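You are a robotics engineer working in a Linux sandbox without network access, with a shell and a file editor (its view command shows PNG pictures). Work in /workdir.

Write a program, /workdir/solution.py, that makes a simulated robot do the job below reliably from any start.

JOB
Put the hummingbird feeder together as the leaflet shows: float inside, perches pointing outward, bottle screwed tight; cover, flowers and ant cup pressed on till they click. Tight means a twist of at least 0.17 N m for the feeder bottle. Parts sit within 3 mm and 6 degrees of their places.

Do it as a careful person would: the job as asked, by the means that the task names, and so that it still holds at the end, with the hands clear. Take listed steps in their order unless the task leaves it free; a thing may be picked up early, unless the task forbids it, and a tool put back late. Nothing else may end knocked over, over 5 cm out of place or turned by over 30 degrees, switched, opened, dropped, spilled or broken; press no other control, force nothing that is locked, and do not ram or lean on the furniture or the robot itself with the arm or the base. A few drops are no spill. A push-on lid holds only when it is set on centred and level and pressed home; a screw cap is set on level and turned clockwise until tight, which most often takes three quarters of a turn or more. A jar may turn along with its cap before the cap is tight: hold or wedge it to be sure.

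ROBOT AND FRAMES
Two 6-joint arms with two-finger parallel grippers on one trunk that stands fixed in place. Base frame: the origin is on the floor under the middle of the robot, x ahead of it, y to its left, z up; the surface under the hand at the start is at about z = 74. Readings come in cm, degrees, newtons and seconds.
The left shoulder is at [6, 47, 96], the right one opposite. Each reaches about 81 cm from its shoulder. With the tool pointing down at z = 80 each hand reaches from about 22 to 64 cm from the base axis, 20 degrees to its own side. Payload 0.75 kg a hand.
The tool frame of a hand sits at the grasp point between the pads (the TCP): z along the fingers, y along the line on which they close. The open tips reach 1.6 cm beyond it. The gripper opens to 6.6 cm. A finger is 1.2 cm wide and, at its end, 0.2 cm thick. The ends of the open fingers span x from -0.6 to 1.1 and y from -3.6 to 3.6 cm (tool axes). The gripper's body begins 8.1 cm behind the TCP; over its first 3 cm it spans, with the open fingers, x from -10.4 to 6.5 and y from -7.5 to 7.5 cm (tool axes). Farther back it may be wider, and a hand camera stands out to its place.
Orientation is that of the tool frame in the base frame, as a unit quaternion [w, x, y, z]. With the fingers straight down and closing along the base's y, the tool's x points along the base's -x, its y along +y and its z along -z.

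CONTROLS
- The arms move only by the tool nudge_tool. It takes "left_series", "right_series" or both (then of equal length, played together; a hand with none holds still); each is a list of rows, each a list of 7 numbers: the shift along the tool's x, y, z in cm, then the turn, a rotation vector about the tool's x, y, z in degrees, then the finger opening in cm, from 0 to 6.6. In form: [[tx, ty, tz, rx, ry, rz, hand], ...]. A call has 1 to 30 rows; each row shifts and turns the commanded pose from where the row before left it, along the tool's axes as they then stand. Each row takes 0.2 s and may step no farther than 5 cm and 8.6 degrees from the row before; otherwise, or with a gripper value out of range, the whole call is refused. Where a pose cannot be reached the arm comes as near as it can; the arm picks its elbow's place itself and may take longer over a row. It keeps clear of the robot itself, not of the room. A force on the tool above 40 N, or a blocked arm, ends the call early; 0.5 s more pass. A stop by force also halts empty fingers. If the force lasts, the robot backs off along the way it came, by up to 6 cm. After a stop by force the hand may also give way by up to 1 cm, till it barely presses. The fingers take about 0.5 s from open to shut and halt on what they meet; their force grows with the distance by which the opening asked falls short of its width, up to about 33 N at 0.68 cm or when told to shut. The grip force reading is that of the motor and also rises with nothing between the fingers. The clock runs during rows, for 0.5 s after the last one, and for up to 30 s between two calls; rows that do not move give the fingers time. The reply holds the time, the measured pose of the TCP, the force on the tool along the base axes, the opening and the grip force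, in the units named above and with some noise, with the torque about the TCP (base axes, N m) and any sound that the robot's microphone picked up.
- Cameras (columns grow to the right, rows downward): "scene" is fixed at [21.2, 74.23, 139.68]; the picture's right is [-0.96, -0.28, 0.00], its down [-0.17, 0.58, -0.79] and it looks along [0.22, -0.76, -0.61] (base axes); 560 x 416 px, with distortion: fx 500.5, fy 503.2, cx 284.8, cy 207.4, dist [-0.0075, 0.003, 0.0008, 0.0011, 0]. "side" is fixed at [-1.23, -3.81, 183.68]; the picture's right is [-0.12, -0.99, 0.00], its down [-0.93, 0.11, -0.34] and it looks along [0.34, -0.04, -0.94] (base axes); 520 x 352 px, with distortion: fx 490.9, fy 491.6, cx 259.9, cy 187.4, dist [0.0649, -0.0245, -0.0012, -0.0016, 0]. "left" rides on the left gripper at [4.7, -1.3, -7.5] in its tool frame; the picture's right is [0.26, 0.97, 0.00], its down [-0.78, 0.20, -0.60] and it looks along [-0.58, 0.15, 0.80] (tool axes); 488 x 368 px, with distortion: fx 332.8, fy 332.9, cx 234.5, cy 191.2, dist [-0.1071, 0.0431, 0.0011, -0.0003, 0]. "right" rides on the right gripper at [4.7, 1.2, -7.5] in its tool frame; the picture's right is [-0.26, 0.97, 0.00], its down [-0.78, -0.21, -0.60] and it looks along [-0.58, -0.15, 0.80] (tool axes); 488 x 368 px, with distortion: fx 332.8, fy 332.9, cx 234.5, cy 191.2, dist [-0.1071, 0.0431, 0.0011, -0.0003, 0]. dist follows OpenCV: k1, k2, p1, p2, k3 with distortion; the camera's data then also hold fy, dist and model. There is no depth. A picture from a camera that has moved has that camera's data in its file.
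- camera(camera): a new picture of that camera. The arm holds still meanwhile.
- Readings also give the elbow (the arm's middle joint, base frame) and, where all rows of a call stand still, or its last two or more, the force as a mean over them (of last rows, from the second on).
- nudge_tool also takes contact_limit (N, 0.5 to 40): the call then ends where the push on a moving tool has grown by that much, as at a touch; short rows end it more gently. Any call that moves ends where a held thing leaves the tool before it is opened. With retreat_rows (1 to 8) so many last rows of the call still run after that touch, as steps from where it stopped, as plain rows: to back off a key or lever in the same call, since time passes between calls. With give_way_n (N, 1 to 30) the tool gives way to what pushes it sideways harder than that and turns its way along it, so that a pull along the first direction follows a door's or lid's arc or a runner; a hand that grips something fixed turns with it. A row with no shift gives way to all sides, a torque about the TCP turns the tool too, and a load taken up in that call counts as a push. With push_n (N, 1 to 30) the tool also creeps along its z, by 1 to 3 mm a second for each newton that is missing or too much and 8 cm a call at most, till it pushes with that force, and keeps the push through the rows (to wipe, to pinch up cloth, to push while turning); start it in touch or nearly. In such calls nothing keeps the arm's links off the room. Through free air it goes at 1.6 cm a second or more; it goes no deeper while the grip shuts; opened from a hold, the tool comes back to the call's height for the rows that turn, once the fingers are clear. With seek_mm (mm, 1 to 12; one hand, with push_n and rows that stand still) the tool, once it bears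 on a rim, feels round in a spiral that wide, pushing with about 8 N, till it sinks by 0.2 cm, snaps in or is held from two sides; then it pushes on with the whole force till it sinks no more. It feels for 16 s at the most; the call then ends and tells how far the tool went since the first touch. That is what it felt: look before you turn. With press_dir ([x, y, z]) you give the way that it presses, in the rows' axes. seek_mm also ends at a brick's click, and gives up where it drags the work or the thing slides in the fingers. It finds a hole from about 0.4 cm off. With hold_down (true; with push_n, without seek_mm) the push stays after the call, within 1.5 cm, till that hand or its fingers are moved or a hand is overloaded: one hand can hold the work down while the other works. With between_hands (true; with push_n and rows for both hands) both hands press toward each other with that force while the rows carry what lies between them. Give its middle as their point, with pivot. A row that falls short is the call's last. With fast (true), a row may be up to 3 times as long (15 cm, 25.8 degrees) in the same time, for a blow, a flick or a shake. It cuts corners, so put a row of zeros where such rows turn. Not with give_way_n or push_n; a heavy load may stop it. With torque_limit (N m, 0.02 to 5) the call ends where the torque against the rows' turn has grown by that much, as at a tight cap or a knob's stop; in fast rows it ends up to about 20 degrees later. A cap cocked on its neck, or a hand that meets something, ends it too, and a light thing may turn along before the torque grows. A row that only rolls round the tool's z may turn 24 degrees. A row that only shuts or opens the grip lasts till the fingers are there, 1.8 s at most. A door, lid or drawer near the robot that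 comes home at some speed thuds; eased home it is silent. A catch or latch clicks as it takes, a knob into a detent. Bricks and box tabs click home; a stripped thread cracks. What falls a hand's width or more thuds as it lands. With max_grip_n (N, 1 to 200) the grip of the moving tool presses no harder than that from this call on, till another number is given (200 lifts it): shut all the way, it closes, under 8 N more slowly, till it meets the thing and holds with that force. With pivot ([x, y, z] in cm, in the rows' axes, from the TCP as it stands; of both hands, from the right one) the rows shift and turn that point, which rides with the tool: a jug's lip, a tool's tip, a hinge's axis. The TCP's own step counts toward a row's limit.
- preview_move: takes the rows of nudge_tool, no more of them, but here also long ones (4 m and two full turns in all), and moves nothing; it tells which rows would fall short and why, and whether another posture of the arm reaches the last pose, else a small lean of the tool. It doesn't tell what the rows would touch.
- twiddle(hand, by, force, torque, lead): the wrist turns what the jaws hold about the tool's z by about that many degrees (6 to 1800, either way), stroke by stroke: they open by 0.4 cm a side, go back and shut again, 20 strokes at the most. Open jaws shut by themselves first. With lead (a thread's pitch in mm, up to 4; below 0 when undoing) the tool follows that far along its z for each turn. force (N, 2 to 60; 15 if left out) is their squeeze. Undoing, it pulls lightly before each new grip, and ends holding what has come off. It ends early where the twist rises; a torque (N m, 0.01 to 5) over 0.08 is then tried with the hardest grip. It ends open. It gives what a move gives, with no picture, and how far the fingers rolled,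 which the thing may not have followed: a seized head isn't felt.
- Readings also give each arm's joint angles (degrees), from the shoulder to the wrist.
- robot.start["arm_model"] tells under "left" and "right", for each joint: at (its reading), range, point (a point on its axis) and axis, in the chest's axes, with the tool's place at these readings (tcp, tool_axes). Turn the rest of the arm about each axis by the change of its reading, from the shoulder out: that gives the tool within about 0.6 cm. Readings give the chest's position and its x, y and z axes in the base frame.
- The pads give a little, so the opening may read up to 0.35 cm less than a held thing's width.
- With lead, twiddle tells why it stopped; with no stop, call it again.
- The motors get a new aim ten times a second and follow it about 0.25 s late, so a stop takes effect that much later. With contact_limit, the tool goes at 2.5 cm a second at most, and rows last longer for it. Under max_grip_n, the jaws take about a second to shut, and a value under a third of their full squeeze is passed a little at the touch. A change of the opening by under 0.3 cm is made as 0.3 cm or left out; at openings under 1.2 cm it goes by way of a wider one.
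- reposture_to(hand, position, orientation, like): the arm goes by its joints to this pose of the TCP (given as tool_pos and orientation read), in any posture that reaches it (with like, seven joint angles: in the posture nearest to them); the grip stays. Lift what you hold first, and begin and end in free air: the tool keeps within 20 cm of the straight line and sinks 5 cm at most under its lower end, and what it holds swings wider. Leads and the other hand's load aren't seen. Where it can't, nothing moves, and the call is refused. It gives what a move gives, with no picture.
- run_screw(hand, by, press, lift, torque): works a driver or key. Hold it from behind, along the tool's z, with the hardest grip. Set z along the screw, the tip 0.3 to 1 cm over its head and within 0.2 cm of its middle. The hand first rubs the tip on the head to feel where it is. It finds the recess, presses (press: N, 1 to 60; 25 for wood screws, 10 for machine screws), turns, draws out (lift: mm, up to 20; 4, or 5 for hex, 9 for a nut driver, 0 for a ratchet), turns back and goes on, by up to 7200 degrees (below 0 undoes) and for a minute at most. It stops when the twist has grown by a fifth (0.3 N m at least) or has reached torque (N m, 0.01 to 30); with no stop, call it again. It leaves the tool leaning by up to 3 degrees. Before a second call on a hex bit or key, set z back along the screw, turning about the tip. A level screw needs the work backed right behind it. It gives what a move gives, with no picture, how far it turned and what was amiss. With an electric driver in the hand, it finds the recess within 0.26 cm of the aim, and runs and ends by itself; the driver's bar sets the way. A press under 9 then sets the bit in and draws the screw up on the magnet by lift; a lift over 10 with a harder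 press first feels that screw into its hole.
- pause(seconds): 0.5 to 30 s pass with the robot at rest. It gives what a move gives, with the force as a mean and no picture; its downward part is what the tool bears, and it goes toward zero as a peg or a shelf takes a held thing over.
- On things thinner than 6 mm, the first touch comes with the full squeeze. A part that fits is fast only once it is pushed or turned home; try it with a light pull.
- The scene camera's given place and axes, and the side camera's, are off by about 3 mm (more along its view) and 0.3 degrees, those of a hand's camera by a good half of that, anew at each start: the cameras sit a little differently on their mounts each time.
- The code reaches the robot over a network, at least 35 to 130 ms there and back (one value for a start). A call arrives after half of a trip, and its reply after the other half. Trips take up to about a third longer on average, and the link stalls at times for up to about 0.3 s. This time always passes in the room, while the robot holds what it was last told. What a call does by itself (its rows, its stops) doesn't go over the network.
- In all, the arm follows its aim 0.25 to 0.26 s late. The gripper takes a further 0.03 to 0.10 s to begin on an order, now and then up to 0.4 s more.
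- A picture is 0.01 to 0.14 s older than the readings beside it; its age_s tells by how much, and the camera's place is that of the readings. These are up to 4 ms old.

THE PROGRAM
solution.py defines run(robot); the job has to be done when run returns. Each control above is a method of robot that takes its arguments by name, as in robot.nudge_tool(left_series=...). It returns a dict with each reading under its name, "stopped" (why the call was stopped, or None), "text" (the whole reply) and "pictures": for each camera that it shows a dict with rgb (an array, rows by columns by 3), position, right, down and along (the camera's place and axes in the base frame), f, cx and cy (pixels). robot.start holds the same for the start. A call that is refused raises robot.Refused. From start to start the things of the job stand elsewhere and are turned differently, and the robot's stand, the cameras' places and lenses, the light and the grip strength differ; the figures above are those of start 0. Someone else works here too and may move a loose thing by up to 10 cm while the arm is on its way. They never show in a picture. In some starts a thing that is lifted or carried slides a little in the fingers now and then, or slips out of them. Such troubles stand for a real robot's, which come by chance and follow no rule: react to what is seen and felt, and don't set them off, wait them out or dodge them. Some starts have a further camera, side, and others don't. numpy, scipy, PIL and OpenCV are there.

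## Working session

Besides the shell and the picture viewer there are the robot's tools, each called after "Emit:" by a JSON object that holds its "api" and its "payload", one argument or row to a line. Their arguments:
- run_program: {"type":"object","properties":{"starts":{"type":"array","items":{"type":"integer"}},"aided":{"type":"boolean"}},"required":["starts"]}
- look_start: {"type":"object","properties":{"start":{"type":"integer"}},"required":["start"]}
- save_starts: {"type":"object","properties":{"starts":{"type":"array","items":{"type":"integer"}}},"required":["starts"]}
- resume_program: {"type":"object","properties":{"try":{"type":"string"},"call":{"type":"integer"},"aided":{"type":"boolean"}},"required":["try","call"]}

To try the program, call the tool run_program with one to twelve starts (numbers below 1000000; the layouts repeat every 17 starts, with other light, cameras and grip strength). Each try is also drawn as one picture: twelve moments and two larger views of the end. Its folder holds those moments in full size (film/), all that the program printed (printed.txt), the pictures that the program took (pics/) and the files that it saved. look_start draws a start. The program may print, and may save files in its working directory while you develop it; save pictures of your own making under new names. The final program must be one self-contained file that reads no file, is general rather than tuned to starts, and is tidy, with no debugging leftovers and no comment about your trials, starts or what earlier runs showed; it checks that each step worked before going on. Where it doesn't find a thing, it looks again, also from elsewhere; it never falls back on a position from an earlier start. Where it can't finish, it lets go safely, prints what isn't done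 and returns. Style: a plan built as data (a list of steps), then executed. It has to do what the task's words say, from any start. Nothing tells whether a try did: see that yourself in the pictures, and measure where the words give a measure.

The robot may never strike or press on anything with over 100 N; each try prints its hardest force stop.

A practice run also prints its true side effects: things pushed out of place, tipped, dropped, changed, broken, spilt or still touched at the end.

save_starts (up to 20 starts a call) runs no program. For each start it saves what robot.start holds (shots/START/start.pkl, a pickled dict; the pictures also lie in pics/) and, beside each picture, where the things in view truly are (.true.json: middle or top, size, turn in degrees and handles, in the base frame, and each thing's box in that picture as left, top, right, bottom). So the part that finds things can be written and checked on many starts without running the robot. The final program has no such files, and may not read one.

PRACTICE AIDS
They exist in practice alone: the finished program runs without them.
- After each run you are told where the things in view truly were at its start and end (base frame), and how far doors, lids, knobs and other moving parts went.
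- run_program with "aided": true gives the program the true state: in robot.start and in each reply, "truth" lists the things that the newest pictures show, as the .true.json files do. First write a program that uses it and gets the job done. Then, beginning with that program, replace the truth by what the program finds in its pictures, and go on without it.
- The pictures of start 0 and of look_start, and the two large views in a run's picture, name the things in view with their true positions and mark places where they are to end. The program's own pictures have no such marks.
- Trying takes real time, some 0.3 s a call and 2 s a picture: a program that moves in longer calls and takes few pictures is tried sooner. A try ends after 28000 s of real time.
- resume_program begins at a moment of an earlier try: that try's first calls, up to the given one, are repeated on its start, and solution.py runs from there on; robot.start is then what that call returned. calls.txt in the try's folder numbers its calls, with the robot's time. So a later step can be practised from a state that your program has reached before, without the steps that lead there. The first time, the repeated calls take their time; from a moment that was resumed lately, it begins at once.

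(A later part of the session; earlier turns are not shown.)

```bash
cd /workdir && cat src/35_recognition.py src/40_calibration.py src/50_room.py
```

```text
# ---------------------------------------------------------------- recognition

ANY_TURN = shift(np.zeros((900, 3)))
ANY_TURN[:, :3, :3] = Rotation.random(900, random_state=1).as_matrix()


def filled(mask):
    contours, _ = cv2.findContours(mask, cv2.RETR_EXTERNAL, cv2.CHAIN_APPROX_SIMPLE)
    return cv2.drawContours(mask.copy(), contours, -1, 1, cv2.FILLED)


def blobs(view, colour, hidden):
    """Connected patches of a colour, as masks."""
    mask = view.coloured(colour) & (1 - hidden)
    count, labels = cv2.connectedComponents(grown(mask, 4 if colour == 'green' else 1))
    areas = np.bincount(labels[mask > 0], minlength=count)
    return [filled(mask & (labels == label)) for label in np.flatnonzero(areas > 40)]


def middle(mask):
    moments = cv2.moments(mask)
    return np.array([moments['m10'], moments['m01']]) / max(moments['m00'], 1e-9)


def overlap(a, b, hidden):
    return np.count_nonzero(a & b & (1 - hidden)) / max(np.count_nonzero((a | b) & (1 - hidden)), 1)


def on_table(kind, poses):
    """The poses raised or lowered till the part touches the table."""
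    return shift(np.multiply.outer(TABLE - apply(poses, kind.bulk.points)[..., 2].min(-1), Z)) @ poses


def levelled(pose):
    """The pose turned the shortest way till its axis is upright."""
    return aligned(pose, axis_of(pose), Z)


def spun_like(kind, pose, before):
    """Of the poses that look the same, the one most like an earlier one; a round part lies with its y level."""
    spins = pose @ about_z(kind.symmetry or 720)
    if not kind.symmetry and abs(pose[2, 2]) < 0.8:
        return spins[spins[:, 2, 0].argmin()]
    return spins[norm(twist_to(spins, before)[:, 3:]).argmin()]


def resting_turns(kind):
    """The ways in which a part can lie on the table, in steps of yaw."""
    turns = []
    for rest in kind.rests:
        level = abs(rest[2, 2]) > 0.99
        span = 360 if not level else 360 / kind.symmetry if kind.symmetry and kind is not COVER else 1
        turns.append(turn(Z, np.arange(0, span, 15)) @ rest)
    return np.concatenate(turns)


def guesses(view, kind, blob, hidden, turns):
    """The few poses on the table, out of these turns, whose silhouettes lie best over the blob."""
    centre, eye = middle(blob), inv(view.camera)
    turns = on_table(kind, turns)
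    centres = apply(turns, kind.looks.centre)[:, 0]
    distance = norm(view.on_level(centre, centres[0, 2]) - origin(view.camera))
    zoom = 24 * distance / (kind.looks.radius * view.lens[0, 0])
    window = np.c_[zoom * np.eye(2), 40 - zoom * centre]
    lens, size = window @ view.lens, np.array([80, 80])
    blob = cv2.warpAffine(blob, window, (80, 80))
    hidden = cv2.warpAffine(hidden, window, (80, 80), borderValue=1)
    aims = np.tile(centre, (len(turns), 1))
    for _ in range(3):
        poses = shift(view.on_level(aims, centres[:, 2]) - centres) @ turns
        shapes = [silhouette(lens, size, eye @ pose, kind.solids) & (1 - hidden) for pose in poses]
        aims += [(middle(blob) - middle(shape)) / zoom * shape.any() for shape in shapes]
    scores = np.array([overlap(shape, blob, hidden) for shape in shapes])
    return [poses[index] for index in np.argsort(-scores)[:3 + len(turns) // 150]
            if scores[index] > max(0.3, scores.max() - 0.12)]


def spun_to_holes(view, kind, pose):
    """The pose turned about its axis so that the part's holes lie on dark spots."""
    poses = pose @ turn(Z, np.arange(-45, 45))
    spots = view.pixels(apply(poses, np.mean(kind.patches['dark'], axis=1)))
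    brightness = sample(view.image, spots).sum(-1)
    brightness = np.minimum(brightness / (np.median(brightness, axis=0) + 1), 1.1)
    return poses[np.where(sample(view.blocked, spots) == 0, brightness, 1).sum(1).argmin()]


def in_sight(view, kind, pose, hidden):
    """The share of a part's outline that is not hidden."""
    points, _ = view.outline(pose, kind.solids)
    return np.mean(sample(hidden, project(view.lens, points)[:, None]) == 0) if len(points) else 0.0


def likeness(sights, kind, pose, reach=10):
    """How well a part's silhouette agrees with the patch of its colour, from 0 to 1."""
    shapes = [view.covered(pose, kind.solids) for view, _ in sights]
    colours = [filled(view.coloured(kind.colour) & grown(shape, reach)) for (view, _), shape in zip(sights, shapes)]
    return overlap(np.vstack(shapes), np.vstack(colours), np.vstack([hidden for _, hidden in sights]))


def refine(sights, kind, pose, spread):
    """Fits a part from a rough pose, and scores the result from 0 to 1 by its edges and its colour."""
    view = sights[-1][0]
    reach = int(np.clip(0.2 * kind.looks.radius * view.lens[0, 0] / norm(origin(pose) - origin(view.camera)), 3, 18))
    match = fit(sights, kind, pose, spread, (reach, reach // 2 + 1, reach // 3 + 2, 3, 2))
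    if kind is COVER:
        match = fit(sights, kind, spun_to_holes(view, kind, match.pose), spread, (3, 2))
    match.score = (match.share + likeness(sights, kind, match.pose, reach)) / 2
    match.score -= 0.03 * (match.pose[2, 2] < 0.5 and kind is not BOTTLE)
    return match


def best_of(matches):
    return max(matches, key=lambda match: match.score, default=Match(None, None, 0, 0))


def candidates(view, kind, hidden, allowed):
    """The blobs that are of the size of this kind of part and lie where `allowed` says."""
    found = []
    for blob in blobs(view, kind.colour, hidden):
        spot = view.on_level(middle(blob), TABLE + kind.looks.centre[2])
        size = np.sqrt(blob.sum() / np.pi) * norm(spot - origin(view.camera)) / view.lens[0, 0] / kind.looks.radius
        if 0.15 < size < 1.35 and allowed(spot):
            found.append(blob)
    return found


def raised(sights, kind, pose):
    """The pose moved toward the last camera till it suits all the sights: the part may lie on something."""
    toward = origin(sights[-1][0].camera) - apply(pose, kind.looks.centre)[0]
    return max(shift(np.outer(np.arange(0, 5, 0.3), toward / toward[2])) @ pose, key=lambda pose: sum(
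        overlap(view.covered(pose, kind.solids), view.coloured(kind.colour), hidden) for view, hidden in sights))


def recognise(sights, kind, blob, spread=RESTING, turns=None):
    """The best match of a part to a blob of the last of the sights."""
    view, hidden = sights[-1]
    poses = guesses(view, kind, blob, hidden, resting_turns(kind) if turns is None else turns)
    if spread is LOOSE and len(sights) > 1:
        poses = [raised(sights, kind, pose) for pose in poses]
    return best_of(refine(sights, kind, pose, spread) for pose in poses)


# ---------------------------------------------------------------- the table seen from above

CELL = 0.4
MAP = grid(np.arange(12, 92, CELL), np.arange(-84, 84, CELL), [TABLE]).reshape(200, 420, 3)


def from_above(views, height, measure):
    """The mean of a measure of the pictures, laid out on a level plane over the table."""
    total = count = 0
    for view in views:
        pixels = view.pixels(MAP + height * Z)
        seen = sample(view.blocked, pixels) == 0
        total, count = total + seen * measure(sample(view.image, pixels)), count + seen
    return np.float32(total / np.maximum(count, 1))


def step_along(image, axis):
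    return np.roll(image, -2, axis) - np.roll(image, 2, axis)


def find_table(views):
    """The lowest and the highest x and y of the table top, which is greyer than all round it."""
    def warmth(image):
        return (image[..., 0] - image[..., 2]) / (image.max(2) + 12)

    xs, ys = MAP[:, 0, 0], MAP[0, :, 1]
    tint = from_above(views, 0, warmth)
    ahead = np.clip(step_along(tint, 0), -0.1, 0.1)[:, np.abs(ys) < 60].mean(1)
    aside = np.median(np.clip(step_along(tint, 1), -0.3, 0.3)[(xs > 30) & (xs < 66)], 0)
    near = np.where((xs > 16) & (xs < 42), ahead, 0)
    far, right, left = ahead * ((xs > 58) & (xs < 90)), aside * (np.abs(ys + 63.5) < 18.5), aside * (np.abs(ys - 63.5) < 18.5)
    return (np.array([xs[near.argmin()] if near.min() < -0.05 else 18, ys[right.argmin()] if right.min() < -0.05 else -80]),
            np.array([xs[far.argmax()] if far.max() > 0.02 else 90, ys[left.argmax()] if left.max() > 0.05 else 80]))


def find_leaflet(views, wall):
    """The leaflet's board, found by the step to white along its lower edge."""
    steps = from_above(views, 0.2, lambda image: np.clip(step_along(np.log(image.min(2) + 10), 0), -0.2, 0.5))
    steps[(MAP[..., 0] < 42) | (MAP[..., 0] > wall - 5)] = 0
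    best, along = (-np.inf,), np.arange(-62, 63)
    for yaw in range(-24, 25):
        line = np.zeros((61, 125), np.float32)
        cells = np.int32(np.round(np.outer(along, turn(Z, yaw)[:2, 1]))) + [30, 62]
        line[cells[:, 0], cells[:, 1]] = np.where(np.abs(along) * CELL < 21, 1, -1)
        score = cv2.filter2D(steps, -1, line, borderType=cv2.BORDER_CONSTANT)
        best = max(best, (score.max(), yaw, score.argmax()))
    foot = shift(MAP.reshape(-1, 3)[best[2]]) @ turn(Z, best[1])
    return fixture('leaflet', (-0.3, 2), (-21.7, 21.7), (0, 31), foot @ turn(Y, 29.7))


def find_blocks(views, parts, allowed):
    """The wooden blocks on the table, on which parts may lie."""
    tan = np.uint8(from_above(views, 1.7, lambda image: has_colour(image, 'tan')) > 0.55)
    tan, blocks = cv2.morphologyEx(tan, cv2.MORPH_OPEN, np.ones((3, 3))), []
    for contour in (contour for mask in (cv2.morphologyEx(tan, cv2.MORPH_CLOSE, np.ones((7, 7))), tan)
                    for contour in cv2.findContours(mask, cv2.RETR_EXTERNAL, cv2.CHAIN_APPROX_SIMPLE)[0]):
        centre, size, yaw = cv2.minAreaRect(np.float32(MAP[contour[:, 0, 1], contour[:, 0, 0], :2]))
        spot = np.array([*centre, TABLE])
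        if min(size) > 2.5 and 5 < max(size) < 25 and allowed(spot) and all(block.distance(spot[None]) > 1 for block in blocks):
            pose = shift(spot) @ turn(Z, yaw + 90 * (size[1] > size[0]))
            sights = [(view, view.hiding(parts)) for view in views if in_sight(view, BLOCKS[2], pose, view.blocked) > 0.2]
            tries = [(kind, pose @ shift(along * X)) for kind in BLOCKS[:2] for along in (-1.5, 0, 1.5)]
            if max(size) < 12:
                tries = [(BLOCKS[2], shift(ahead * X) @ pose @ turn(Z, yaw)) for ahead in (0, 2.5) for yaw in (0, 30, 60)]
            fits = [(kind, refine(sights, kind, start, RESTING)) for kind, start in tries if sights]
            kind, match = max(fits, key=lambda entry: entry[1].score, default=(None, best_of([])))
            if match.score > 0.45:
                blocks.append(Thing(kind, match.pose))
    return blocks
# ---------------------------------------------------------------- calibration

class Calibration:
    """Finds the arms' errors from sightings of things that rest level on the table.

    A stay is a thing's pose for as long as nothing moves it; all its sightings must agree.
    """
    LEVEL = np.diag(1 / np.array([50, 50, 0.03, 0.15, 0.15, 500]))
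    NOISE = np.diag(np.square([0.02, 0.02, 0.03, 0.1, 0.1, 0.1]))

    def __init__(self, arms):
        self.arms, self.stays, self.sightings = arms, [], []

    def begin_stay(self, pose):
        self.stays.append(pose)

    def add(self, view, match):
        axes = np.kron(np.eye(2), view.camera[:3, :3])
        scatter = axes.T @ np.linalg.inv(match.firmness + 1e-3 * np.eye(6)) @ axes + self.NOISE
        weight = np.linalg.inv(np.linalg.cholesky(scatter))
        self.sightings.append((view.arm, view.q, inv(view.camera) @ match.pose, weight, len(self.stays) - 1))
        for _ in range(4):
            self.improve()

    def improve(self):
        """One Gauss-Newton step on the errors of both arms and on all stays."""
        size = 30 + 6 * len(self.stays)
        normal, pull = np.zeros((size, size)), np.zeros(size)

        def demand(columns, slopes, misses):
            normal[np.ix_(columns, columns)] += slopes.T @ slopes
            pull[columns] -= slopes.T @ misses

        for index, arm in enumerate(self.arms):
            demand(15 * index + np.arange(15), np.diag(1 / CALIBRATION_SPREAD), arm.error / CALIBRATION_SPREAD)
        for index, stay in enumerate(self.stays):
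            misses = np.r_[0, 0, stay[2, 3] - TABLE, np.degrees(np.cross(Z, axis_of(stay)))]
            demand(30 + 6 * index + np.arange(6), self.LEVEL, self.LEVEL @ misses)
        for arm, q, seen, weight, index in self.sightings:
            camera = arm.tool(q) @ arm.eye
            weight = weight @ np.kron(np.eye(2), camera[:3, :3].T)
            misses = weight @ twist_to(self.stays[index], camera @ seen)
            slopes = weight @ np.c_[arm.error_effects(q, origin(camera @ seen)), -np.eye(6)]
            trust = 1 / np.sqrt(np.hypot(1, norm(misses) / 5))
            demand(np.r_[15 * self.arms.index(arm) + np.arange(15), 30 + 6 * index + np.arange(6)],
                   trust * slopes, trust * misses)
        step = np.linalg.solve(normal, pull)
        for index, arm in enumerate(self.arms):
            arm.error = arm.error + step[15 * index:15 * index + 15]
        self.stays = [twisted(stay, twist) for stay, twist in zip(self.stays, step[30:].reshape(-1, 6))]
# ---------------------------------------------------------------- the room and moving through it

class Room:
    """Everything the hands can run into, and safe ways between those things."""

    def __init__(self, robot):
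        self.arms = [Arm(robot, 'left'), Arm(robot, 'right')]
        self.things = []
        self.furniture = [fixture('table', (-50, 150), (-150, 150), (0, TABLE)),
                          fixture('platform', (-30, 18.5), (-64, 64), (0, 83.6))]
        self.random = np.random.default_rng(0)

    def load(self, arm):
        return [thing for thing in self.things if thing.is_on(arm)]

    def obstacles(self, *spared):
        return self.furniture + [thing for thing in self.things if not any(thing.is_on(one) for one in spared)]

    def load_points(self, root):
        """Points on a thing, or a hand's load, with all that is fixed to it, in the root's frame."""
        points = [apply(inv(root.pose) @ thing.pose, thing.kind.bulk.points[::1 + len(thing.kind.bulk.points) // 120])
                  for thing in self.things if thing.is_on(root)]
        return np.vstack([np.zeros((0, 3))] + points)

    @staticmethod
    def room_for(points, obstacles):
        """The least distance from each set of points to the obstacles."""
        return np.min([obstacle.distance(points).min(-1, initial=99) for obstacle in obstacles], 0)

    def clearance(self, arm, postures, gap, obstacles, load=np.zeros((0, 3))):
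        """The free room round the arm in each posture; its bulky links count as a little larger."""
        frames = arm.chain(postures + arm.error[:6])
        forearm = np.moveaxis(np.linspace(origin(frames[2]), origin(frames[3]), 8), 0, -2)
        tips = apply(frames[-1], np.vstack([finger_points(round(gap, 1)), load]))
        return np.minimum(self.room_for(tips, obstacles),
                          np.minimum(self.room_for(apply(frames[-1], HAND_BODY), obstacles) - 0.6,
                                     self.room_for(forearm, obstacles) - 5))

    def route(self, arm, goal):
        """Postures that lead to the goal: out of the tight spot, across as low as is safe, and in again."""
        obstacles, load = self.obstacles(arm), self.load_points(arm)
        ends = np.array([arm.q, goal])
        margin = min(1.3, *self.clearance(arm, ends, arm.gap, obstacles, load) - 0.15)
        tools = arm.tool(ends)
        inward = unit((arm.shoulder - origin(tools)) * [1, 1, 0])

        def free(a, b, margin):
            postures = np.linspace(a, b, int(np.abs(a - b) @ [0.7, 0.7, 0.6, 0.3, 0.3, 0.15]) + 2)
            return all(self.clearance(arm, part, arm.gap, obstacles, load).min() > margin
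                       for part in (postures[2::4], postures) if len(part))

        @cache
        def via(end, rise, back):
            height = max(origin(tools)[:, 2].min() + rise - tools[end, 2, 3], 0)
            posture = arm.solve(shift(height * Z + back * inward[end]) @ tools[end]) if height or back else ends[end]
            return posture if not np.isnan(posture).any() and free(ends[end], posture, margin) else None

        if norm(np.diff(origin(tools), axis=0))[0] < 8 and free(*ends, margin):
            return [goal]
        ways = grid((0, 1.5, 3, 5, 8, 12, 17, 23, 30), (0, 3, 8, 16), (0, 3, 8, 16))
        for wanted in (1.3, margin):
            for rise, out, back in ways[np.argsort(ways @ [1, 0.6, 0.6], kind='stable')]:
                first, second = via(0, rise, out), via(1, rise, back)
                if first is not None and second is not None and free(first, second, wanted):
                    return [first, first, second, second, goal]
        return []

    def go(self, arm, goal, tries=3):
        """Moves an arm to a posture, if need be by way of its rest; if it only stalls under its own weight, it sets off again."""
        path = self.route(arm, goal)
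        if not path and (detour := self.route(arm, arm.rest)):
            arm.follow(detour)
            path = self.route(arm, goal)
        if not path:
            raise Trouble(f'the {arm.hand} arm has no free way')
        try:
            arm.follow(path)
        except Trouble:
            if tries == 1 or 'blocked' not in str(arm.reply['stopped']) or norm(arm.force) > 12:
                raise
            self.go(arm, goal, tries - 1)

    def open_if_free(self, arm, gap, *spared):
        """Opens the fingers this far if there is room for them."""
        if arm.gap < gap - 0.4 and self.clearance(arm, arm.q[None], gap, self.obstacles(*spared))[0] > 0.15:
            arm.grip(gap)

    def park(self, arm):
        if norm(arm.q - arm.rest) > 6:
            self.go(arm, arm.rest)

    def use(self, arm):
        """Gets the other arm out of the way."""
        self.park(next(other for other in self.arms if other is not arm))

    def best_view(self, arm, tools, points, cost):
        """The free posture, for one of these poses, that is cheapest and shows most of the points."""
        postures, hidden = arm.solve(tools), finger_mask(arm, arm.gap)
        for thing in self.load(arm):
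            hidden |= silhouette(arm.lens, arm.picture_size, inv(arm.pose @ arm.eye) @ thing.pose, thing.kind.bulk.solids)
        hidden[:8] = hidden[-8:] = hidden[:, :8] = hidden[:, -8:] = 1
        cost = cost(postures) + 12 * sample(hidden, project(arm.lens, apply(inv(tools @ arm.eye), points))).mean(1)
        obstacles, load = self.obstacles(arm), self.load_points(arm)
        for chunk in np.array_split(np.argsort(cost)[:min(np.isfinite(cost).sum(), 600)], 30):
            free = chunk[self.clearance(arm, postures[chunk], arm.gap, obstacles, load) > 1.5]
            if len(free):
                return postures[free[0]]
        raise Trouble(f'the {arm.hand} arm has nowhere to look from')

    def viewpoint(self, arm, points, distances, unlike=(), slant=45, past=()):
        """A posture from which the camera sees the points, `past` some tall things, other than the given postures."""
        count = 4000
        tools = rot(self.random.normal(0, 18, (count, 3)) * [1, 1, 0]) @ turn(Z, self.random.uniform(0, 360, count)) @ DOWN
        spots = np.c_[self.random.uniform(0.15, 0.85, (count, 2)) * arm.picture_size, np.ones(count)]
        rays = unit(np.einsum('nij,nj->ni', (tools @ arm.eye)[:, :3, :3], spots @ inv(arm.lens).T))
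        places = points.mean(0) - rays * self.random.uniform(*distances, (count, 1))

        def cost(postures):
            novelty = norm((postures[:, None] - np.reshape(unlike, (-1, 6))) * [1, 1.5, 1.5, 1, 1, 0.5]).min(1, initial=90)
            sight_lines = points.mean(0) - rays[:, None] * np.arange(2, 20, 2)[:, None]
            blocked = sum(5 * (thing.distance(sight_lines).min(1) < 1.5) for thing in past)
            return blocked + np.maximum(angle_between(rays, -Z) - slant, 0) / 5 + norm(postures - arm.q) / 120 - novelty / 25

        return self.best_view(arm, shift(places - origin(tools @ arm.eye)) @ tools, points, cost)

    def side_step(self, arm, pose, points):
        """A posture close to this pose of the tool, and hardly turned from it, from which the camera sees the points."""
        steps = self.random.normal(0, 1, (3000, 6)) * [4, 4, 4, 4, 4, 4] * self.random.uniform(0.2, 2, (3000, 1))
        return self.best_view(arm, twisted(pose, steps), points, lambda postures: norm(postures - arm.solve(pose)) / 7)

    def photograph(self, arm):
        return View(arm, arm.robot.camera(camera=arm.hand)['pictures'][arm.hand])
```

```bash
cd /workdir && cat src/60_scene.py src/80_skills.py
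```

```text
# ---------------------------------------------------------------- knowing where things are

FEEDER_MARKS = lathe((8.5, 1), (6, 2.6), sides=12)
SLIDES = twisted(shift(PAD), grid((-0.8, -0.4, 0, 0.4, 0.8), [0], (-0.4, 0, 0.4, 0.8), [0], (-30, -12, 0, 12, 30), [0])) @ shift(-PAD)


def marks_of(thing):
    """A few points spread over a thing."""
    points = thing.kind.looks.points
    return apply(thing.pose, points[::1 + len(points) // 40])


class Scene(Room):
    """The room together with the ways of finding things in it and of keeping track of them."""

    def __init__(self, robot):
        super().__init__(robot)
        self.table = np.array([[18, -80], [90, 80]])
        self.leaflet = fixture('leaflet', (0, 1), (-1, 1), (0, 1), shift([200, 0, 0]))
        self.feeder = self.cover_seat = None

    def all_of(self, kind):
        return [thing for thing in self.things if thing.kind is kind]

    def mounted(self, kind):
        return [thing for thing in self.all_of(kind) if thing.holder is self.feeder]

    def loose(self, kind):
        return [thing for thing in self.all_of(kind) if thing.holder is None]

    def empty_seats(self, joint):
        """For each seat that is still empty, the poses in which a part may sit in it."""
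        seats = self.cover_seat @ joint.seats if joint.on_cover else joint.seats
        return [self.feeder.pose @ seat @ about_z(joint.spins) for seat in seats
                if all(norm(origin(seat) - origin(part.place)) > 1 for part in self.mounted(joint.kind))]

    def tall_things(self, beside):
        return [bottle for bottle in self.all_of(BOTTLE) if not bottle.is_on(beside)]

    def on_table_top(self, spot):
        behind = apply(inv(self.leaflet.pose), spot)[0]
        return (spot[:2] > self.table[0]).all() and (spot[:2] < self.table[1]).all() and (behind[0] < 0 or abs(behind[1]) > 21)

    def sight(self, view, thing):
        """A view with the pixels that tell nothing about this thing: what is before it or of its colour."""
        eye = origin(view.camera)

        def hides(other):
            if other is thing or other.kind in BLOCKS:
                return False
            if other.kind.colour == thing.kind.colour or (other.kind.colour, thing.kind.colour) == ('red', 'pink'):
                return True
            if thing.is_on(other) or thing.is_on(view.arm):
                return False
            if other is self.feeder and (thing.lost or norm((thing.centre - other.centre)[:2]) < 8):
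                return False
            return other.is_on(thing) or norm(other.centre - eye) < norm(thing.centre - eye)

        return view, view.hiding(filter(hides, self.things))

    def spotted(self, kind, views, known, spread=RESTING):
        """Matches of a kind to whatever the known things leave unexplained in the views, the surest first."""
        matches = []
        for view in views:
            hidden = view.hiding([thing for thing in known if thing.kind not in BLOCKS] + [self.leaflet], 5)
            for blob in candidates(view, kind, hidden, self.on_table_top):
                match = recognise([(view, hidden)], kind, blob, spread)
                if match.score > 0.5:
                    match.score *= min(1, 0.55 + 0.5 * in_sight(view, kind, match.pose, hidden))
                    matches.append(match)
        return sorted(matches, key=lambda match: -match.score)

    def discover(self, kind, views):
        """Adds the parts of a kind that are still missing and that the views show."""
        for match in self.spotted(kind, views, self.things):
            thing = Thing(kind, match.pose)
            apart = all(other.distance(thing.centre[None]) > 0.4 * kind.looks.radius
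                        for other in self.things if other.kind not in BLOCKS)
            if match.score > 0.45 and apart and len(self.all_of(kind)) < kind.count:
                thing.lost = match.score < 0.65 or thing.lies_oddly
                self.things.append(thing)

    # the first look round

    def sweep(self, arm, aside):
        """Pictures of an arm's half of the table from above."""
        side, views = arm.side, []
        near = [shift([24, (y + aside) * side, 99]) @ turn(Y, 14) for y in (58, 41, 23, 5)]
        far = [shift([42, (y + aside) * side, 100]) @ turn(Z, -side * yaw) @ turn(Y, -4)
               for y, yaw in ((8, 8), (25, 0), (41, 0), (58, 0))]
        self.use(arm)
        arm.grip(OPEN)
        for pose in near + far:
            self.go(arm, arm.solve(pose @ DOWN))
            views.append(self.photograph(arm))
        return views

    def calibrate(self):
        """Looks at the base in many postures, which shows how the arms differ from their readings."""
        calibration, base = Calibration(self.arms), self.feeder
        for arm in self.arms[::-1]:
            self.use(arm)
            postures, used = [], 0
            while used < 8 and len(postures) < 13:
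                postures.append(self.viewpoint(arm, apply(base.pose, FEEDER_MARKS), (23, 34), postures, slant=50))
                self.go(arm, postures[-1])
                view = self.photograph(arm)
                match = self.search(base, [(view, view.blocked)], LOOSE, LOOSE)
                if match.score > 0.7 and match.points > 100:
                    change = twist_to(base.pose, match.pose)
                    if not calibration.stays or norm(change[[0, 1, 5]] / [1, 1, 6]) > (1 if used > 1 else 5):
                        calibration.begin_stay(match.pose)
                    calibration.add(view, match)
                    base.pose, used = calibration.stays[-1], used + 1
            if used < 5:
                raise Trouble(f'the {arm.hand} camera does not see the base')

    def survey(self):
        """Calibrates both arms and finds the furniture and all parts."""
        self.things, self.feeder, views = [], None, []
        self.furniture[2:] = [fixture('things', (18, 100), (-100, 100), (0, 88)),
                              fixture('leaflet', (0, 30), (-100, 100), (0, 31), shift([48, 0, TABLE]) @ turn(Y, 29.7))]
        for aside in (0, 8, 4):
            for arm in self.arms:
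                views += self.sweep(arm, aside)
                remove_cast(arm, [view for view in views if view.arm is arm])
            if self.feeder is None:
                match = best_of(self.spotted(BASE, views, [], LOOSE))
                if match.score < 0.7:
                    continue
                self.feeder = Thing(BASE, on_table(BASE, levelled(match.pose)))
                self.things.append(self.feeder)
                self.calibrate()
                self.table = np.array(find_table(views))
                self.leaflet = find_leaflet(views, self.table[1, 0])
            for kind in PARTS[1:]:
                self.discover(kind, views)
            if all(len(self.all_of(kind)) == kind.count for kind in PARTS):
                break
        if self.feeder is None:
            raise Trouble('the base is nowhere to be seen')
        self.things += find_blocks(views, self.things, self.on_table_top)
        (_, right), (far, left) = self.table
        self.furniture[2:] = [self.leaflet, fixture('wall', (far, 200), (-200, 200), (0, 200)),
                              fixture('ledge', (far - 7, 200), (-200, 200), (96, 200)),
                              fixture('neighbour', (0, 200), (-200, right), (0, 92)),
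                              fixture('neighbour', (0, 200), (left, 200), (0, 92))]

    # looking again

    def feeder_stands_flat(self):
        pose = self.feeder.pose
        return abs(pose[2, 3] - TABLE) < 0.8 and angle_between(axis_of(pose), Z) < 4

    def blobs_near(self, thing, sight, reach=16):
        view, hidden = sight
        return candidates(view, thing.kind, hidden, lambda spot: norm((spot - thing.centre)[:2]) < reach and self.on_table_top(spot))

    def search(self, thing, sights, near, anew):
        """The best match of a thing close to where it was or, failing that, in its neighbourhood."""
        kind = thing.kind
        match = refine(sights, kind, thing.pose, near)
        if match.score < 0.8 or thing.lost and thing is not self.feeder:
            blobs_near = self.blobs_near(thing, sights[-1])
            other = best_of(recognise(sights, kind, blob, anew) for blob in blobs_near)
            if max(match.score, other.score) < 0.75 and len(sights) > 1:
                turns = ANY_TURN if kind in (PERCH, FLOWER, FLOAT) else None
                odd = best_of(recognise(sights, kind, blob, LOOSE, turns) for blob in blobs_near)
                other = odd if odd.score > other.score + 0.05 else other
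            match = other if other.score > match.score + 0.03 else match
        match.pose = spun_like(kind, match.pose, thing.pose)
        return match

    def locate(self, thing, views):
        """Updates a thing's pose from pictures; returns how well they show it there, or 0 if they do not."""
        level = thing is self.feeder and self.feeder_stands_flat()
        if level:
            thing.pose = on_table(BASE, levelled(thing.pose))
        match = self.search(thing, [self.sight(view, thing) for view in views], LEVEL if level else KNOWN, RESTING)
        if match.score < 0.55 or match.points < (50 if thing is self.feeder else 25):
            return 0
        thing.pose = match.pose
        return match.score

    def inspect(self, arm, thing):
        """Looks at a thing from near, and if it is gone, round about from higher up."""
        self.use(arm)
        if not self.load(arm):
            self.open_if_free(arm, OPEN)
        size, expected, postures, views, there = thing.kind.looks.radius, thing.centre, [], [], True
        for attempt in range(8):
            points, distances = marks_of(thing), (13 + size, 18 + size)
            if not there:
                points, distances = thing.centre + lathe((5, 0), (11, 0), sides=12), (27, 36)
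            postures.append(self.viewpoint(arm, points, distances, postures, 35, self.tall_things(thing)))
            self.go(arm, postures[-1])
            views = views[-1:] + [self.photograph(arm)]
            there = self.locate(thing, views)
            plain = there > 0.75 and thing.kind is not PERCH and not thing.lies_oddly and norm(thing.centre - expected) < 1.5
            if there and len(views) > 1 or plain and not attempt:
                thing.lost = False
                return
            if not there:
                sight = self.sight(views[-1], thing)
                there = len(views) > 1 and self.locate(thing, views[-1:]) or self.blobs_near(thing, sight, 3)
                views = views if there or self.blobs_near(thing, sight) else []
        if thing is not self.feeder:
            self.things.remove(thing)
        raise Trouble(f'the {thing.kind.name} is not where it was')

    def measure_held(self, view, thing):
        """Fits the part between the fingers: as it was or, if that suits the picture badly, as it may have slid."""
        kind, tool, (_, hidden) = thing.kind, view.arm.pose, self.sight(view, thing)
        match = fit([(view, hidden)], kind, thing.pose, HELD, (8, 5, 3, 2), tool[:3, :3], worth=25)
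        if match.share < 0.85:
            poses = tool @ SLIDES @ thing.place
            overlaps = [overlap(view.covered(pose, kind.solids), view.coloured(kind.colour), hidden) for pose in poses]
            slid = max((fit([(view, hidden)], kind, pose, SLID, (14, 9, 5, 3, 2), tool[:3, :3], worth=50)
                        for pose in (thing.pose, *poses[np.argsort(overlaps)[-2:]])), key=lambda match: match.share)
            if slid.share > max(match.share + 0.15, 0.6) and slid.points > 1.1 * match.points:
                match = slid
        if match.share > 0.35 and match.points >= 15:
            thing.pose = match.pose
        return match

    def sits(self, view, thing):
        """Whether a picture shows a part in the place where it has been put; None if that place is hidden."""
        view, hidden = self.sight(view, thing)
        if in_sight(view, thing.kind, thing.pose, hidden) > 0.3:
            match = refine([(view, hidden)], thing.kind, thing.pose, SEATED)
            return match.share > 0.75 or match.share > 0.6 and match.score > 0.55
# ---------------------------------------------------------------- handling parts

PROBES = turn(Z, 137.5 * np.arange(8))[:, :3, 0] * np.r_[0, np.linspace(0.15, 0.32, 7)][:, None]


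class Handler(Planner):
    """Takes parts, carries them, sets them down and pushes them into their seats."""

    def __init__(self, robot):
        super().__init__(robot)
        self.move = self.venture = None

    def go_to(self, arm, pose):
        posture = arm.solve(pose)
        if np.isnan(posture).any():
            raise Trouble(f'the {arm.hand} arm cannot reach that far')
        self.go(arm, posture)

    def pick(self, move):
        """Takes a thing and lifts it; False if it has turned out to lie otherwise than was thought."""
        arm, thing, planned = move.arm, move.thing, move.thing.pose
        self.use(arm)
        self.venture = planned @ move.grasp
        arm.opening = arm.gap = move.grip.gap
        self.go(arm, self.side_step(arm, thing.pose @ move.grasp @ shift(-HOVER * Z), marks_of(thing)))
        views = []
        for distance in (2.5, 0):
            views.append(self.photograph(arm))
            if not self.locate(thing, views) and (distance or not self.locate(thing, views[:1])):
                self.inspect(arm, thing)
                return False
            change = twist_to(planned, thing.pose)
            if norm(change[:3]) > 1 or norm(change[3:]) > 12:
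                return False
            goal = thing.pose @ move.grasp
            if distance:
                self.go_to(arm, goal @ shift(-HOVER * Z))
            arm.slide(goal @ shift(-distance * Z))
        arm.tip = PAD
        arm.settle(goal, 0.15)
        arm.grip(0)
        if not self.holds(move):
            self.shunned.append(goal)
            self.let_go(move)
            thing.lost = True
            raise Trouble(f'the fingers missed the {thing.kind.name}')
        self.move, self.venture, move.source = move, move.goal @ move.grasp, thing.pose
        thing.give_to(arm)
        arm.retreat(shift(3 * Z) @ arm.pose)
        self.check_held(move)
        return True

    @staticmethod
    def holds(move):
        return max(move.grip.width - 0.5, 0.05) < move.arm.gap < move.grip.width + 0.25

    def check_held(self, move):
        """Makes sure that the part is still in the hand and measures how it lies there; returns the picture."""
        if not self.holds(move):
            raise Trouble(f'the {move.thing.kind.name} is not between the fingers as it should be')
        view, thing = self.photograph(move.arm), move.thing
        share, (_, hidden) = self.measure_held(view, thing).share, self.sight(view, thing)
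        if in_sight(view, thing.kind, thing.pose, hidden) > 0.3:
            if share < 0.25 and likeness([(view, hidden)], thing.kind, thing.pose) < 0.8:
                raise Trouble(f'the {thing.kind.name} has turned in the fingers')
        return view

    def let_go(self, move, holder=None):
        """Opens the hand and draws it back; over the table it opens wide, so that nothing stays hooked on a finger."""
        arm, wide = move.arm, min(move.grip.gap + 2.5 * (holder is None), OPEN)
        move.thing.give_to(holder)
        self.move = self.venture = None
        arm.grip(move.grip.gap)
        for back in (1.5, HOVER - 1.5):
            self.open_if_free(arm, wide, move.thing)
            arm.retreat(arm.pose @ shift(-back * Z))
        self.open_if_free(arm, wide, move.thing)

    def lay_down(self, move):
        arm, thing = move.arm, move.thing
        self.go_to(arm, shift(3 * Z) @ move.goal @ inv(thing.place))
        self.measure_held(self.photograph(arm), thing)
        arm.slide(shift(0.1 * Z) @ move.goal @ inv(thing.place))
        thing.lost = True
        self.let_go(move)
        thing.pose = move.goal if move.rest is None else move.rest

    def put_aside(self, move):
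        """Lays a part that could not be brought to its goal on a free spot close by, or back where it was."""
        arm, thing = move.arm, move.thing
        arm.retreat(shift(2.5 * Z) @ arm.pose)
        let_go, resting, cost = self.places_for(thing)
        let_go, resting = (np.concatenate([poses, [move.source]]) for poses in (let_go, resting))
        cost = np.r_[cost + norm(origin(let_go[:-1]) - thing.centre) / 8 + self.random.uniform(0, 1, len(cost)), 8]
        cost += np.minimum(self.effort(arm, let_go @ inv(thing.place), [move.grip], 3, self.obstacles(arm)), 99)
        move.goal, move.rest = let_go[cost.argmin()], resting[cost.argmin()]
        self.lay_down(move)

    def recover(self):
        """Gets the hands empty and clear after a mishap."""
        move = self.move
        if self.venture is not None:
            self.shunned.append(self.venture)
            self.venture = None
        if move:
            move.arm.grip(0)
            if move.arm.gap > min(0.5 * move.grip.width, 0.15):
                self.put_aside(move)
            else:
                move.thing.give_to(None)
                move.thing.pose, move.thing.lost, self.move = on_table(move.thing.kind, move.thing.pose), True, None
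        for arm in self.arms:
            if self.clearance(arm, arm.q[None], arm.gap, self.obstacles(arm))[0] < 0.5:
                arm.retreat(arm.pose @ shift(-3 * Z))

    def line_up(self, move, seat, depth):
        """Holds a part just over the mouth of its seat, by pictures of both; returns the tool's pose at home."""
        arm, thing, feeder = move.arm, move.thing, self.feeder

        def goal(height):
            return feeder.pose @ seat @ shift(height * Z) @ inv(thing.place)

        bottom = thing.kind.bulk.low[2] * Z
        marks = np.vstack([apply(seat, lathe((1.2, depth), sides=12) + bottom), FEEDER_MARKS])
        for _ in range(4):
            self.go(arm, self.side_step(arm, goal(depth + 2), apply(feeder.pose, marks)))
            before = feeder.pose
            if not self.locate(feeder, [self.check_held(move)]):
                self.inspect(arm, feeder)
            elif norm(origin(before) - origin(feeder.pose)) < 1:
                break
        self.go_to(arm, goal(depth + 2))
        arm.slide(goal(depth + 0.6))
        self.locate(feeder, [self.check_held(move)])
        arm.tip = apply(thing.place, bottom)[0]
        return goal(0)

    @staticmethod
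    def sink(arm, home, joint):
        """Lowers the held part till it is home or on the rim, pressing harder where it sticks.

        Returns its height over `home` and whether it has clicked.
        """
        height, push, firm, snaps = -arm.miss(home)[2], 0, False, arm.sounds['snap']
        for _ in range(40):
            inside = joint.has_entered(height)
            if firm:
                arm.press(push)
            else:
                arm.lean(shift((height - (0.4 if inside and height > 0.6 else 0.22)) * Z) @ home, push)
            progress, height = height + arm.miss(home)[2], -arm.miss(home)[2]
            if arm.sounds['snap'] > snaps or height < (-0.5 if joint.force else 0.15):
                break
            if progress > 0.06:
                continue
            if firm or inside and arm.force[2] > 5:
                firm, push = True, push + 2.5 if firm else 9
                if push > joint.force + 2:
                    break
            elif push < (12 if inside else 4 if arm.force[2] < 3 else 1):
                push += 1.5
            else:
                break
        arm.lean(arm.pose, 0)
        return height, arm.sounds['snap'] > snaps

    def insert(self, move, seat, joint):
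        """Puts the held part into its seat and lets go. Where it meets the rim, it tries spots round about."""
        arm = move.arm
        for _ in range(3):
            home, height = self.line_up(move, seat, joint.depth), joint.depth
            for aside in apply(turn(Z, self.random.uniform(0, 360)), PROBES):
                arm.settle(shift(aside + (height + 0.5) * Z) @ home, 0.06)
                height, clicked = self.sink(arm, shift(aside) @ home, joint)
                if clicked if joint.clicks else -0.45 < height < 0.43 * joint.depth:
                    self.let_go(move, self.feeder)
                    move.thing.place = seat
                    return
                if joint.has_entered(height) or height > joint.depth + 0.6:
                    break
                arm.retreat(shift(0.6 * Z) @ arm.pose)
            arm.retreat(shift((joint.depth + 2 + arm.miss(home)[2]) * Z) @ arm.pose)
        raise Trouble(f'the {move.thing.kind.name} does not go home')
```

```bash
cd /workdir && cat src/90_assembly.py; cat j11.py; cat j8.py
```

```text
# ---------------------------------------------------------------- the assembly

SEATED_WITHIN = np.array([0.35, 0.35, 0.35, 8, 8, 15])
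THREAD_TURN = 900
THREAD_PITCH = 0.3
AMPLY_TIGHT = 0.17 + 0.06
LOW_ON_BOTTLE = 9.6
WRIST_FRICTION = 0.05


class Assembler(Handler):
    """The steps of the leaflet. Each can be begun again after a mishap."""

    def __init__(self, robot):
        super().__init__(robot)
        self.screwed = 0

    def nearest_arm(self, thing):
        return min(self.arms, key=lambda arm: distance_from(arm, thing.centre) + 0.2 * norm(origin(arm.pose) - thing.centre))

    def update(self, kind):
        """Looks for all things that are not where they were, and sweeps the table if no part of this kind is known."""
        for thing in [thing for thing in self.things if thing.lost]:
            self.inspect(self.nearest_arm(thing), thing)
        if not self.loose(kind):
            aside = self.random.uniform(0, 8)
            self.discover(kind, [view for arm in self.arms for view in self.sweep(arm, aside)])
        if not self.loose(kind):
            raise Trouble(f'no {kind.name} is to be seen')

    def mount(self, joint, count=1):
        """Puts on parts of a kind until `count` of them sit."""
        kind = joint.kind
        for _ in range(8):
            if len(self.mounted(kind)) >= count:
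                return
            self.update(kind)
            parts, goals = self.loose(kind), Goals.of(joint, np.concatenate(self.empty_seats(joint)))
            seated = [part for part in parts if norm(twist_to(part.pose, goals.poses) / SEATED_WITHIN).min() < 1]
            if seated and not joint.clicks:
                seated[0].give_to(self.feeder)
                continue
            move = self.next_move(parts, goals)
            if move.arm is None:
                move = self.clearing(parts, goals)
            if move.arm is None:
                for part in parts:
                    part.lost = True
                if self.cover_seat is not None:
                    self.bring_within_reach([joint])
                raise Trouble(f'no hand can bring the {kind.name} to its place')
            seat = inv(self.feeder.pose) @ move.goal
            if not self.pick(move):
                continue
            if move.rest is not None:
                self.lay_down(move)
                continue
            self.insert(move, seat, joint)
            if not joint.clicks and not self.confirm(move.arm, move.thing):
                raise Trouble(f'the {kind.name} does not sit in its place')
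        if len(self.mounted(kind)) < count:
            raise Trouble(f'the {kind.name} could not be taken')

    def confirm(self, arm, thing):
        """Looks at a part in its seat; if two pictures show that it is not there, it counts as loose and lost."""
        postures, verdicts = [], []
        while True not in verdicts and verdicts.count(False) < 2 and len(verdicts) < 6:
            if verdicts:
                points = np.vstack([marks_of(thing), apply(self.feeder.pose, FEEDER_MARKS[:12])])
                postures.append(self.viewpoint(arm, points, (20, 28), postures, past=self.tall_things(thing)))
                self.go(arm, postures[-1])
            view = self.photograph(arm)
            verdicts.append(self.sits(view, thing) if self.locate(self.feeder, [view]) else None)
        if True not in verdicts and False in verdicts:
            thing.give_to(None)
            thing.lost = True
        return not thing.lost

    def close_base(self):
        """Presses the cover on; from then on base and cover are one thing."""
        feeder = self.feeder
        if self.cover_seat is None:
            self.mount(COVER_ON_BASE)
            self.things = [thing for thing in self.things if thing.holder is not feeder]
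            self.cover_seat = COVER_ON_BASE.seats[0]
            feeder.kind = covered_base(self.cover_seat)
        arm = self.nearest_arm(feeder)
        self.use(arm)
        self.go(arm, self.viewpoint(arm, apply(feeder.pose, FEEDER_MARKS), (20, 25), slant=30))
        view = self.photograph(arm)
        for _ in range(3):
            if not self.locate(feeder, [view]):
                self.inspect(arm, feeder)
                raise Trouble('the feeder has moved')
            cover = fit([self.sight(view, feeder)], COVER, feeder.pose @ self.cover_seat, np.r_[SEATED[:3], 0.01, 0.01, 3], (4, 3, 2))
            self.cover_seat = COVER_ON_BASE.seats[0] @ turn(Z, rotvec(inv(feeder.pose) @ cover.pose)[2])
            feeder.kind = covered_base(self.cover_seat)

    def bring_within_reach(self, joints, later=(), gain=6):
        """Moves the feeder by its neck if that makes the parts which are still to come easier to put on."""
        for _ in range(4):
            self.update(joints[0].kind)
            move = self.better_site(joints, later)
            if move.cost > -gain:
                break
            if self.pick(move):
                self.lay_down(move)
                self.inspect(move.arm, self.feeder)
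                break
        if not self.feeder_stands_flat():
            self.feeder.lost = True
            raise Trouble('the feeder does not stand flat on the table')

    def tighten_bottle(self):
        """Screws the bottle in from above while pressing down, which keeps the feeder from turning along."""
        feeder, bottle = self.feeder, self.mounted(BOTTLE)[0]
        arm = min(self.arms, key=lambda arm: distance_from(arm, feeder.centre))
        self.use(arm)
        arm.opening, arm.gap, arm.tip = OPEN, OPEN, np.zeros(3)

        def wound_back(height):
            tools = feeder.pose @ shift(height * Z) @ about_z(72) @ DOWN
            return tools[np.nan_to_num(np.abs(arm.solve(tools)[:, 5] + 158), nan=999).argmin()]

        self.go(arm, self.side_step(arm, wound_back(OVER_BOTTLE), apply(feeder.pose, FEEDER_MARKS)))
        if not self.locate(feeder, [self.photograph(arm)]):
            self.inspect(arm, feeder)
        self.go_to(arm, wound_back(OVER_BOTTLE))
        arm.slide(wound_back(LOW_ON_BOTTLE))
        for _ in range(6):
            arm.follow([arm.solve(wound_back(LOW_ON_BOTTLE))])
            self.locate(feeder, [self.photograph(arm)])
            arm.settle(wound_back(LOW_ON_BOTTLE), 0.1)
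            turned, twist = self.stroke(arm)
            self.screwed += turned
            bottle.place = shift(-THREAD_PITCH * min(self.screwed, THREAD_TURN) / 360 * Z) @ BOTTLE_IN_NECK.seats[0]
            if twist > AMPLY_TIGHT:
                break
        arm.retreat(shift((OVER_BOTTLE - LOW_ON_BOTTLE) * Z) @ arm.pose)
        feeder.lost = True
        if twist < AMPLY_TIGHT or self.screwed < 0.6 * THREAD_TURN:
            raise Trouble(f'the bottle has a twist of {twist:.2f} N m after {self.screwed:.0f} degrees')

    def stroke(self, arm):
        """One turn of the wrist with the bottle; returns how far it went and the twist that it ended with."""
        arm.grip(0)
        start, twist = arm.q[5], 0
        try:
            if abs(arm.gap - 5.1) > 0.4:
                raise Trouble('the fingers missed the bottle')
            arm.press(10, steps=3)
            if arm.send(np.tile([0, 0, 0, 0, 0, 12], (int((135 - start) / 12), 1)), torque_limit=0.12)['stopped']:
                arm.aim = arm.q - arm.play(arm.q)[0]
                twist = self.last_twist(arm)
            arm.lean(arm.pose, 0)
        finally:
            arm.grip(OPEN)
        return arm.q[5] - start, twist

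    @staticmethod
    def last_twist(arm):
        """Turns on in small steps, pressing ever harder, till the bottle is tight or the wrist is at its end."""
        twist = 0
        for force in (12, 15, 18, 21):
            arm.press(force, steps=3)
            for _ in range(7):
                if twist > AMPLY_TIGHT or arm.q[5] > 160:
                    return twist
                arm.insist([[0, 0, 0, 0, 0, 4]])
                first = arm.torque[2]
                arm.send(np.zeros((1, 6)))
                twist = min(first, arm.torque[2]) - WRIST_FRICTION
        return twist

    def check_perches(self):
        """Looks whether the perches, which fit loosely, are still in place, and puts back any that is not."""
        arm = self.nearest_arm(self.feeder)
        self.use(arm)
        for perch in self.mounted(PERCH):
            self.confirm(arm, perch)
        self.mount(PERCH_IN_LUG, PERCH.count)

    def check_catches(self):
        if any(arm.sounds['pop'] for arm in self.arms):
            raise Trouble('a part was heard to spring out of its catch')

    def withdraw(self):
        for arm in self.arms:
            self.park(arm)


@dataclass
class Step:
    name: str
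    action: callable
    arguments: tuple = ()


AFTER_FLOWERS = (PERCH_IN_LUG, BOTTLE_IN_NECK, CUP_ON_STUD)
PLAN = [
    Step('find the parts', Assembler.survey),
    Step('set the float on its pin', Assembler.mount, (FLOAT_ON_PIN,)),
    Step('press the cover on', Assembler.close_base),
    Step('stand the feeder where the flowers reach it', Assembler.bring_within_reach, ([FLOWER_IN_COVER], AFTER_FLOWERS)),
    *(Step(f'press flower {count} on', Assembler.mount, (FLOWER_IN_COVER, count)) for count in (1, 2, 3, 4)),
    Step('stand the feeder where the other parts reach it', Assembler.bring_within_reach, (AFTER_FLOWERS,)),
    *(Step(f'set perch {count} in, pointing outward', Assembler.mount, (PERCH_IN_LUG, count)) for count in (1, 2, 3, 4)),
    Step('stand the feeder where the bottle can be screwed in', Assembler.bring_within_reach, (AFTER_FLOWERS[1:], (), 30)),
    Step('set the bottle into the neck', Assembler.mount, (BOTTLE_IN_NECK,)),
    Step('screw the bottle tight', Assembler.tighten_bottle),
    Step('press the ant cup on', Assembler.mount, (CUP_ON_STUD,)),
    Step('check the perches', Assembler.check_perches),
    Step('check that the catches have held', Assembler.check_catches),
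    Step('take the hands away', Assembler.withdraw),
]
ATTEMPTS = 8


def succeeds(robot, action, *arguments):
    try:
        action(*arguments)
        return True
    except (Trouble, robot.Refused) as trouble:
        print(f'  {trouble}')
        return False


def carry_out(robot, assembler, step):
    return any(succeeds(robot, assembler.recover) and succeeds(robot, step.action, assembler, *step.arguments)
               for _ in range(ATTEMPTS))


def run(robot):
    assembler = Assembler(robot)
    for index, step in enumerate(PLAN):
        if not carry_out(robot, assembler, step):
            carry_out(robot, assembler, PLAN[-1])
            print('Not done:', '; '.join(step.name for step in PLAN[index:]))
            return
    print('The feeder is assembled.')
from j9 import *
class Sc(Scene):
    def __init__(s): s.things=[]; s.feeder=None
rng=np.random.default_rng(1); S=Sc(); sh=[]; res=[]
for run,n,v,P,first in D[::int(sys.argv[1])]:
    if '148' in run and n>590: continue
    tool=v.arm.pose; m=fit([(v,v.blocked)],BOTTLE,tool@P,HELD,(8,5,3,2),tool[:3,:3],worth=25); sh.append(m.share); ref=m.pose
    for k in range(2):
        tw=np.r_[rng.uniform(-1.1,1.1),0,rng.uniform(-1.1,1.1),0,rng.uniform(-8,8),0]*k
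        th=Thing(BOTTLE,tool@twisted(shift(PAD),tw)@shift(-PAD)@inv(tool)@ref); th.give_to(v.arm); S.things=[th]
        r=S.measure_held(v,th); e=origin(th.pose)-origin(ref); along=e@axis_of(ref)
        res.append((k,norm(e-along*axis_of(ref)),abs(along),r.share))
res=np.array(res); print('share at the true pose',np.percentile(sh,[0,5,10,25,50,75]))
for k in (0,1):
    r=res[res[:,0]==k]; bad=(r[:,1]>.35)|(r[:,2]>.35)
    print('slid' if k else 'still',len(r),'neck aside',np.percentile(r[:,1],[50,90]),'along',np.percentile(r[:,2],[50,90]),'bad',bad.sum(),'their shares',np.sort(r[bad,3])[::-1][:14])
for run,n,v,P,first in D:
    if '148' in run and 590<n<703:
        th=Thing(BOTTLE,v.arm.pose@P); th.give_to(v.arm); S.things=[th]; r=S.measure_held(v,th); print(n,'%.2f'%r.share,twist_to(P,th.place))
"""data set of held-bottle pictures -> scratch/held_bottle.pkl"""
from h4 import *
import pickle,re
out=[]
for d in sorted(glob.glob('runs/03[3567]_start*')):
    run=d[5:]; ns=logged(run,'measure_held bottle')
    if not ns: continue
    V,S=views_of(run,lambda n:n in ns); calls={c[0]:c for c in load(run)}; grips=logged(run,r'grip (left|right) [45]\.'); last=None; pose=None
    for n in ns:
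        if n not in V: continue
        v=V[n]; g=max([x for x in grips if x<n],default=0); tool=v.arm.pose
        if n-g<=2 and g!=last:
            t=[t for t in calls[n][3].get('truth') or [] if t['name']=='feeder bottle']
            if not t: pose=None; continue
            t=t[0]; best=None
            G=inv(grasps(BOTTLE)[0]); W=tool@G; c=np.linalg.norm(origin(W)+6.35*axis_of(W)-t["centre"],axis=1)+abs(angle_between(axis_of(W),Z)-t['tilt'])/8
            _,u=np.unique(np.round(G[:,:3,2:].reshape(-1,6)+.0013,1),axis=0,return_index=True)
            for P in G[u[np.argsort(c[u])[:4]]]:
                m=fit([(v,v.blocked)],BOTTLE,tool@P,np.r_[.4,.1,.4,2,3,2],(14,9,5,3,2),tool[:3,:3],worth=50)
                if best is None or m.points>best.points: best=m
            pose=inv(tool)@best.pose; last=g
        if pose is not None:
            v.arm.robot=None; v.arm.reply=None; v.image=v.image.astype(np.float16); out.append((run,n,v,pose,n-g<=2))
pickle.dump(out,open('scratch/held_bottle.pkl','wb')); print(len(out))
```

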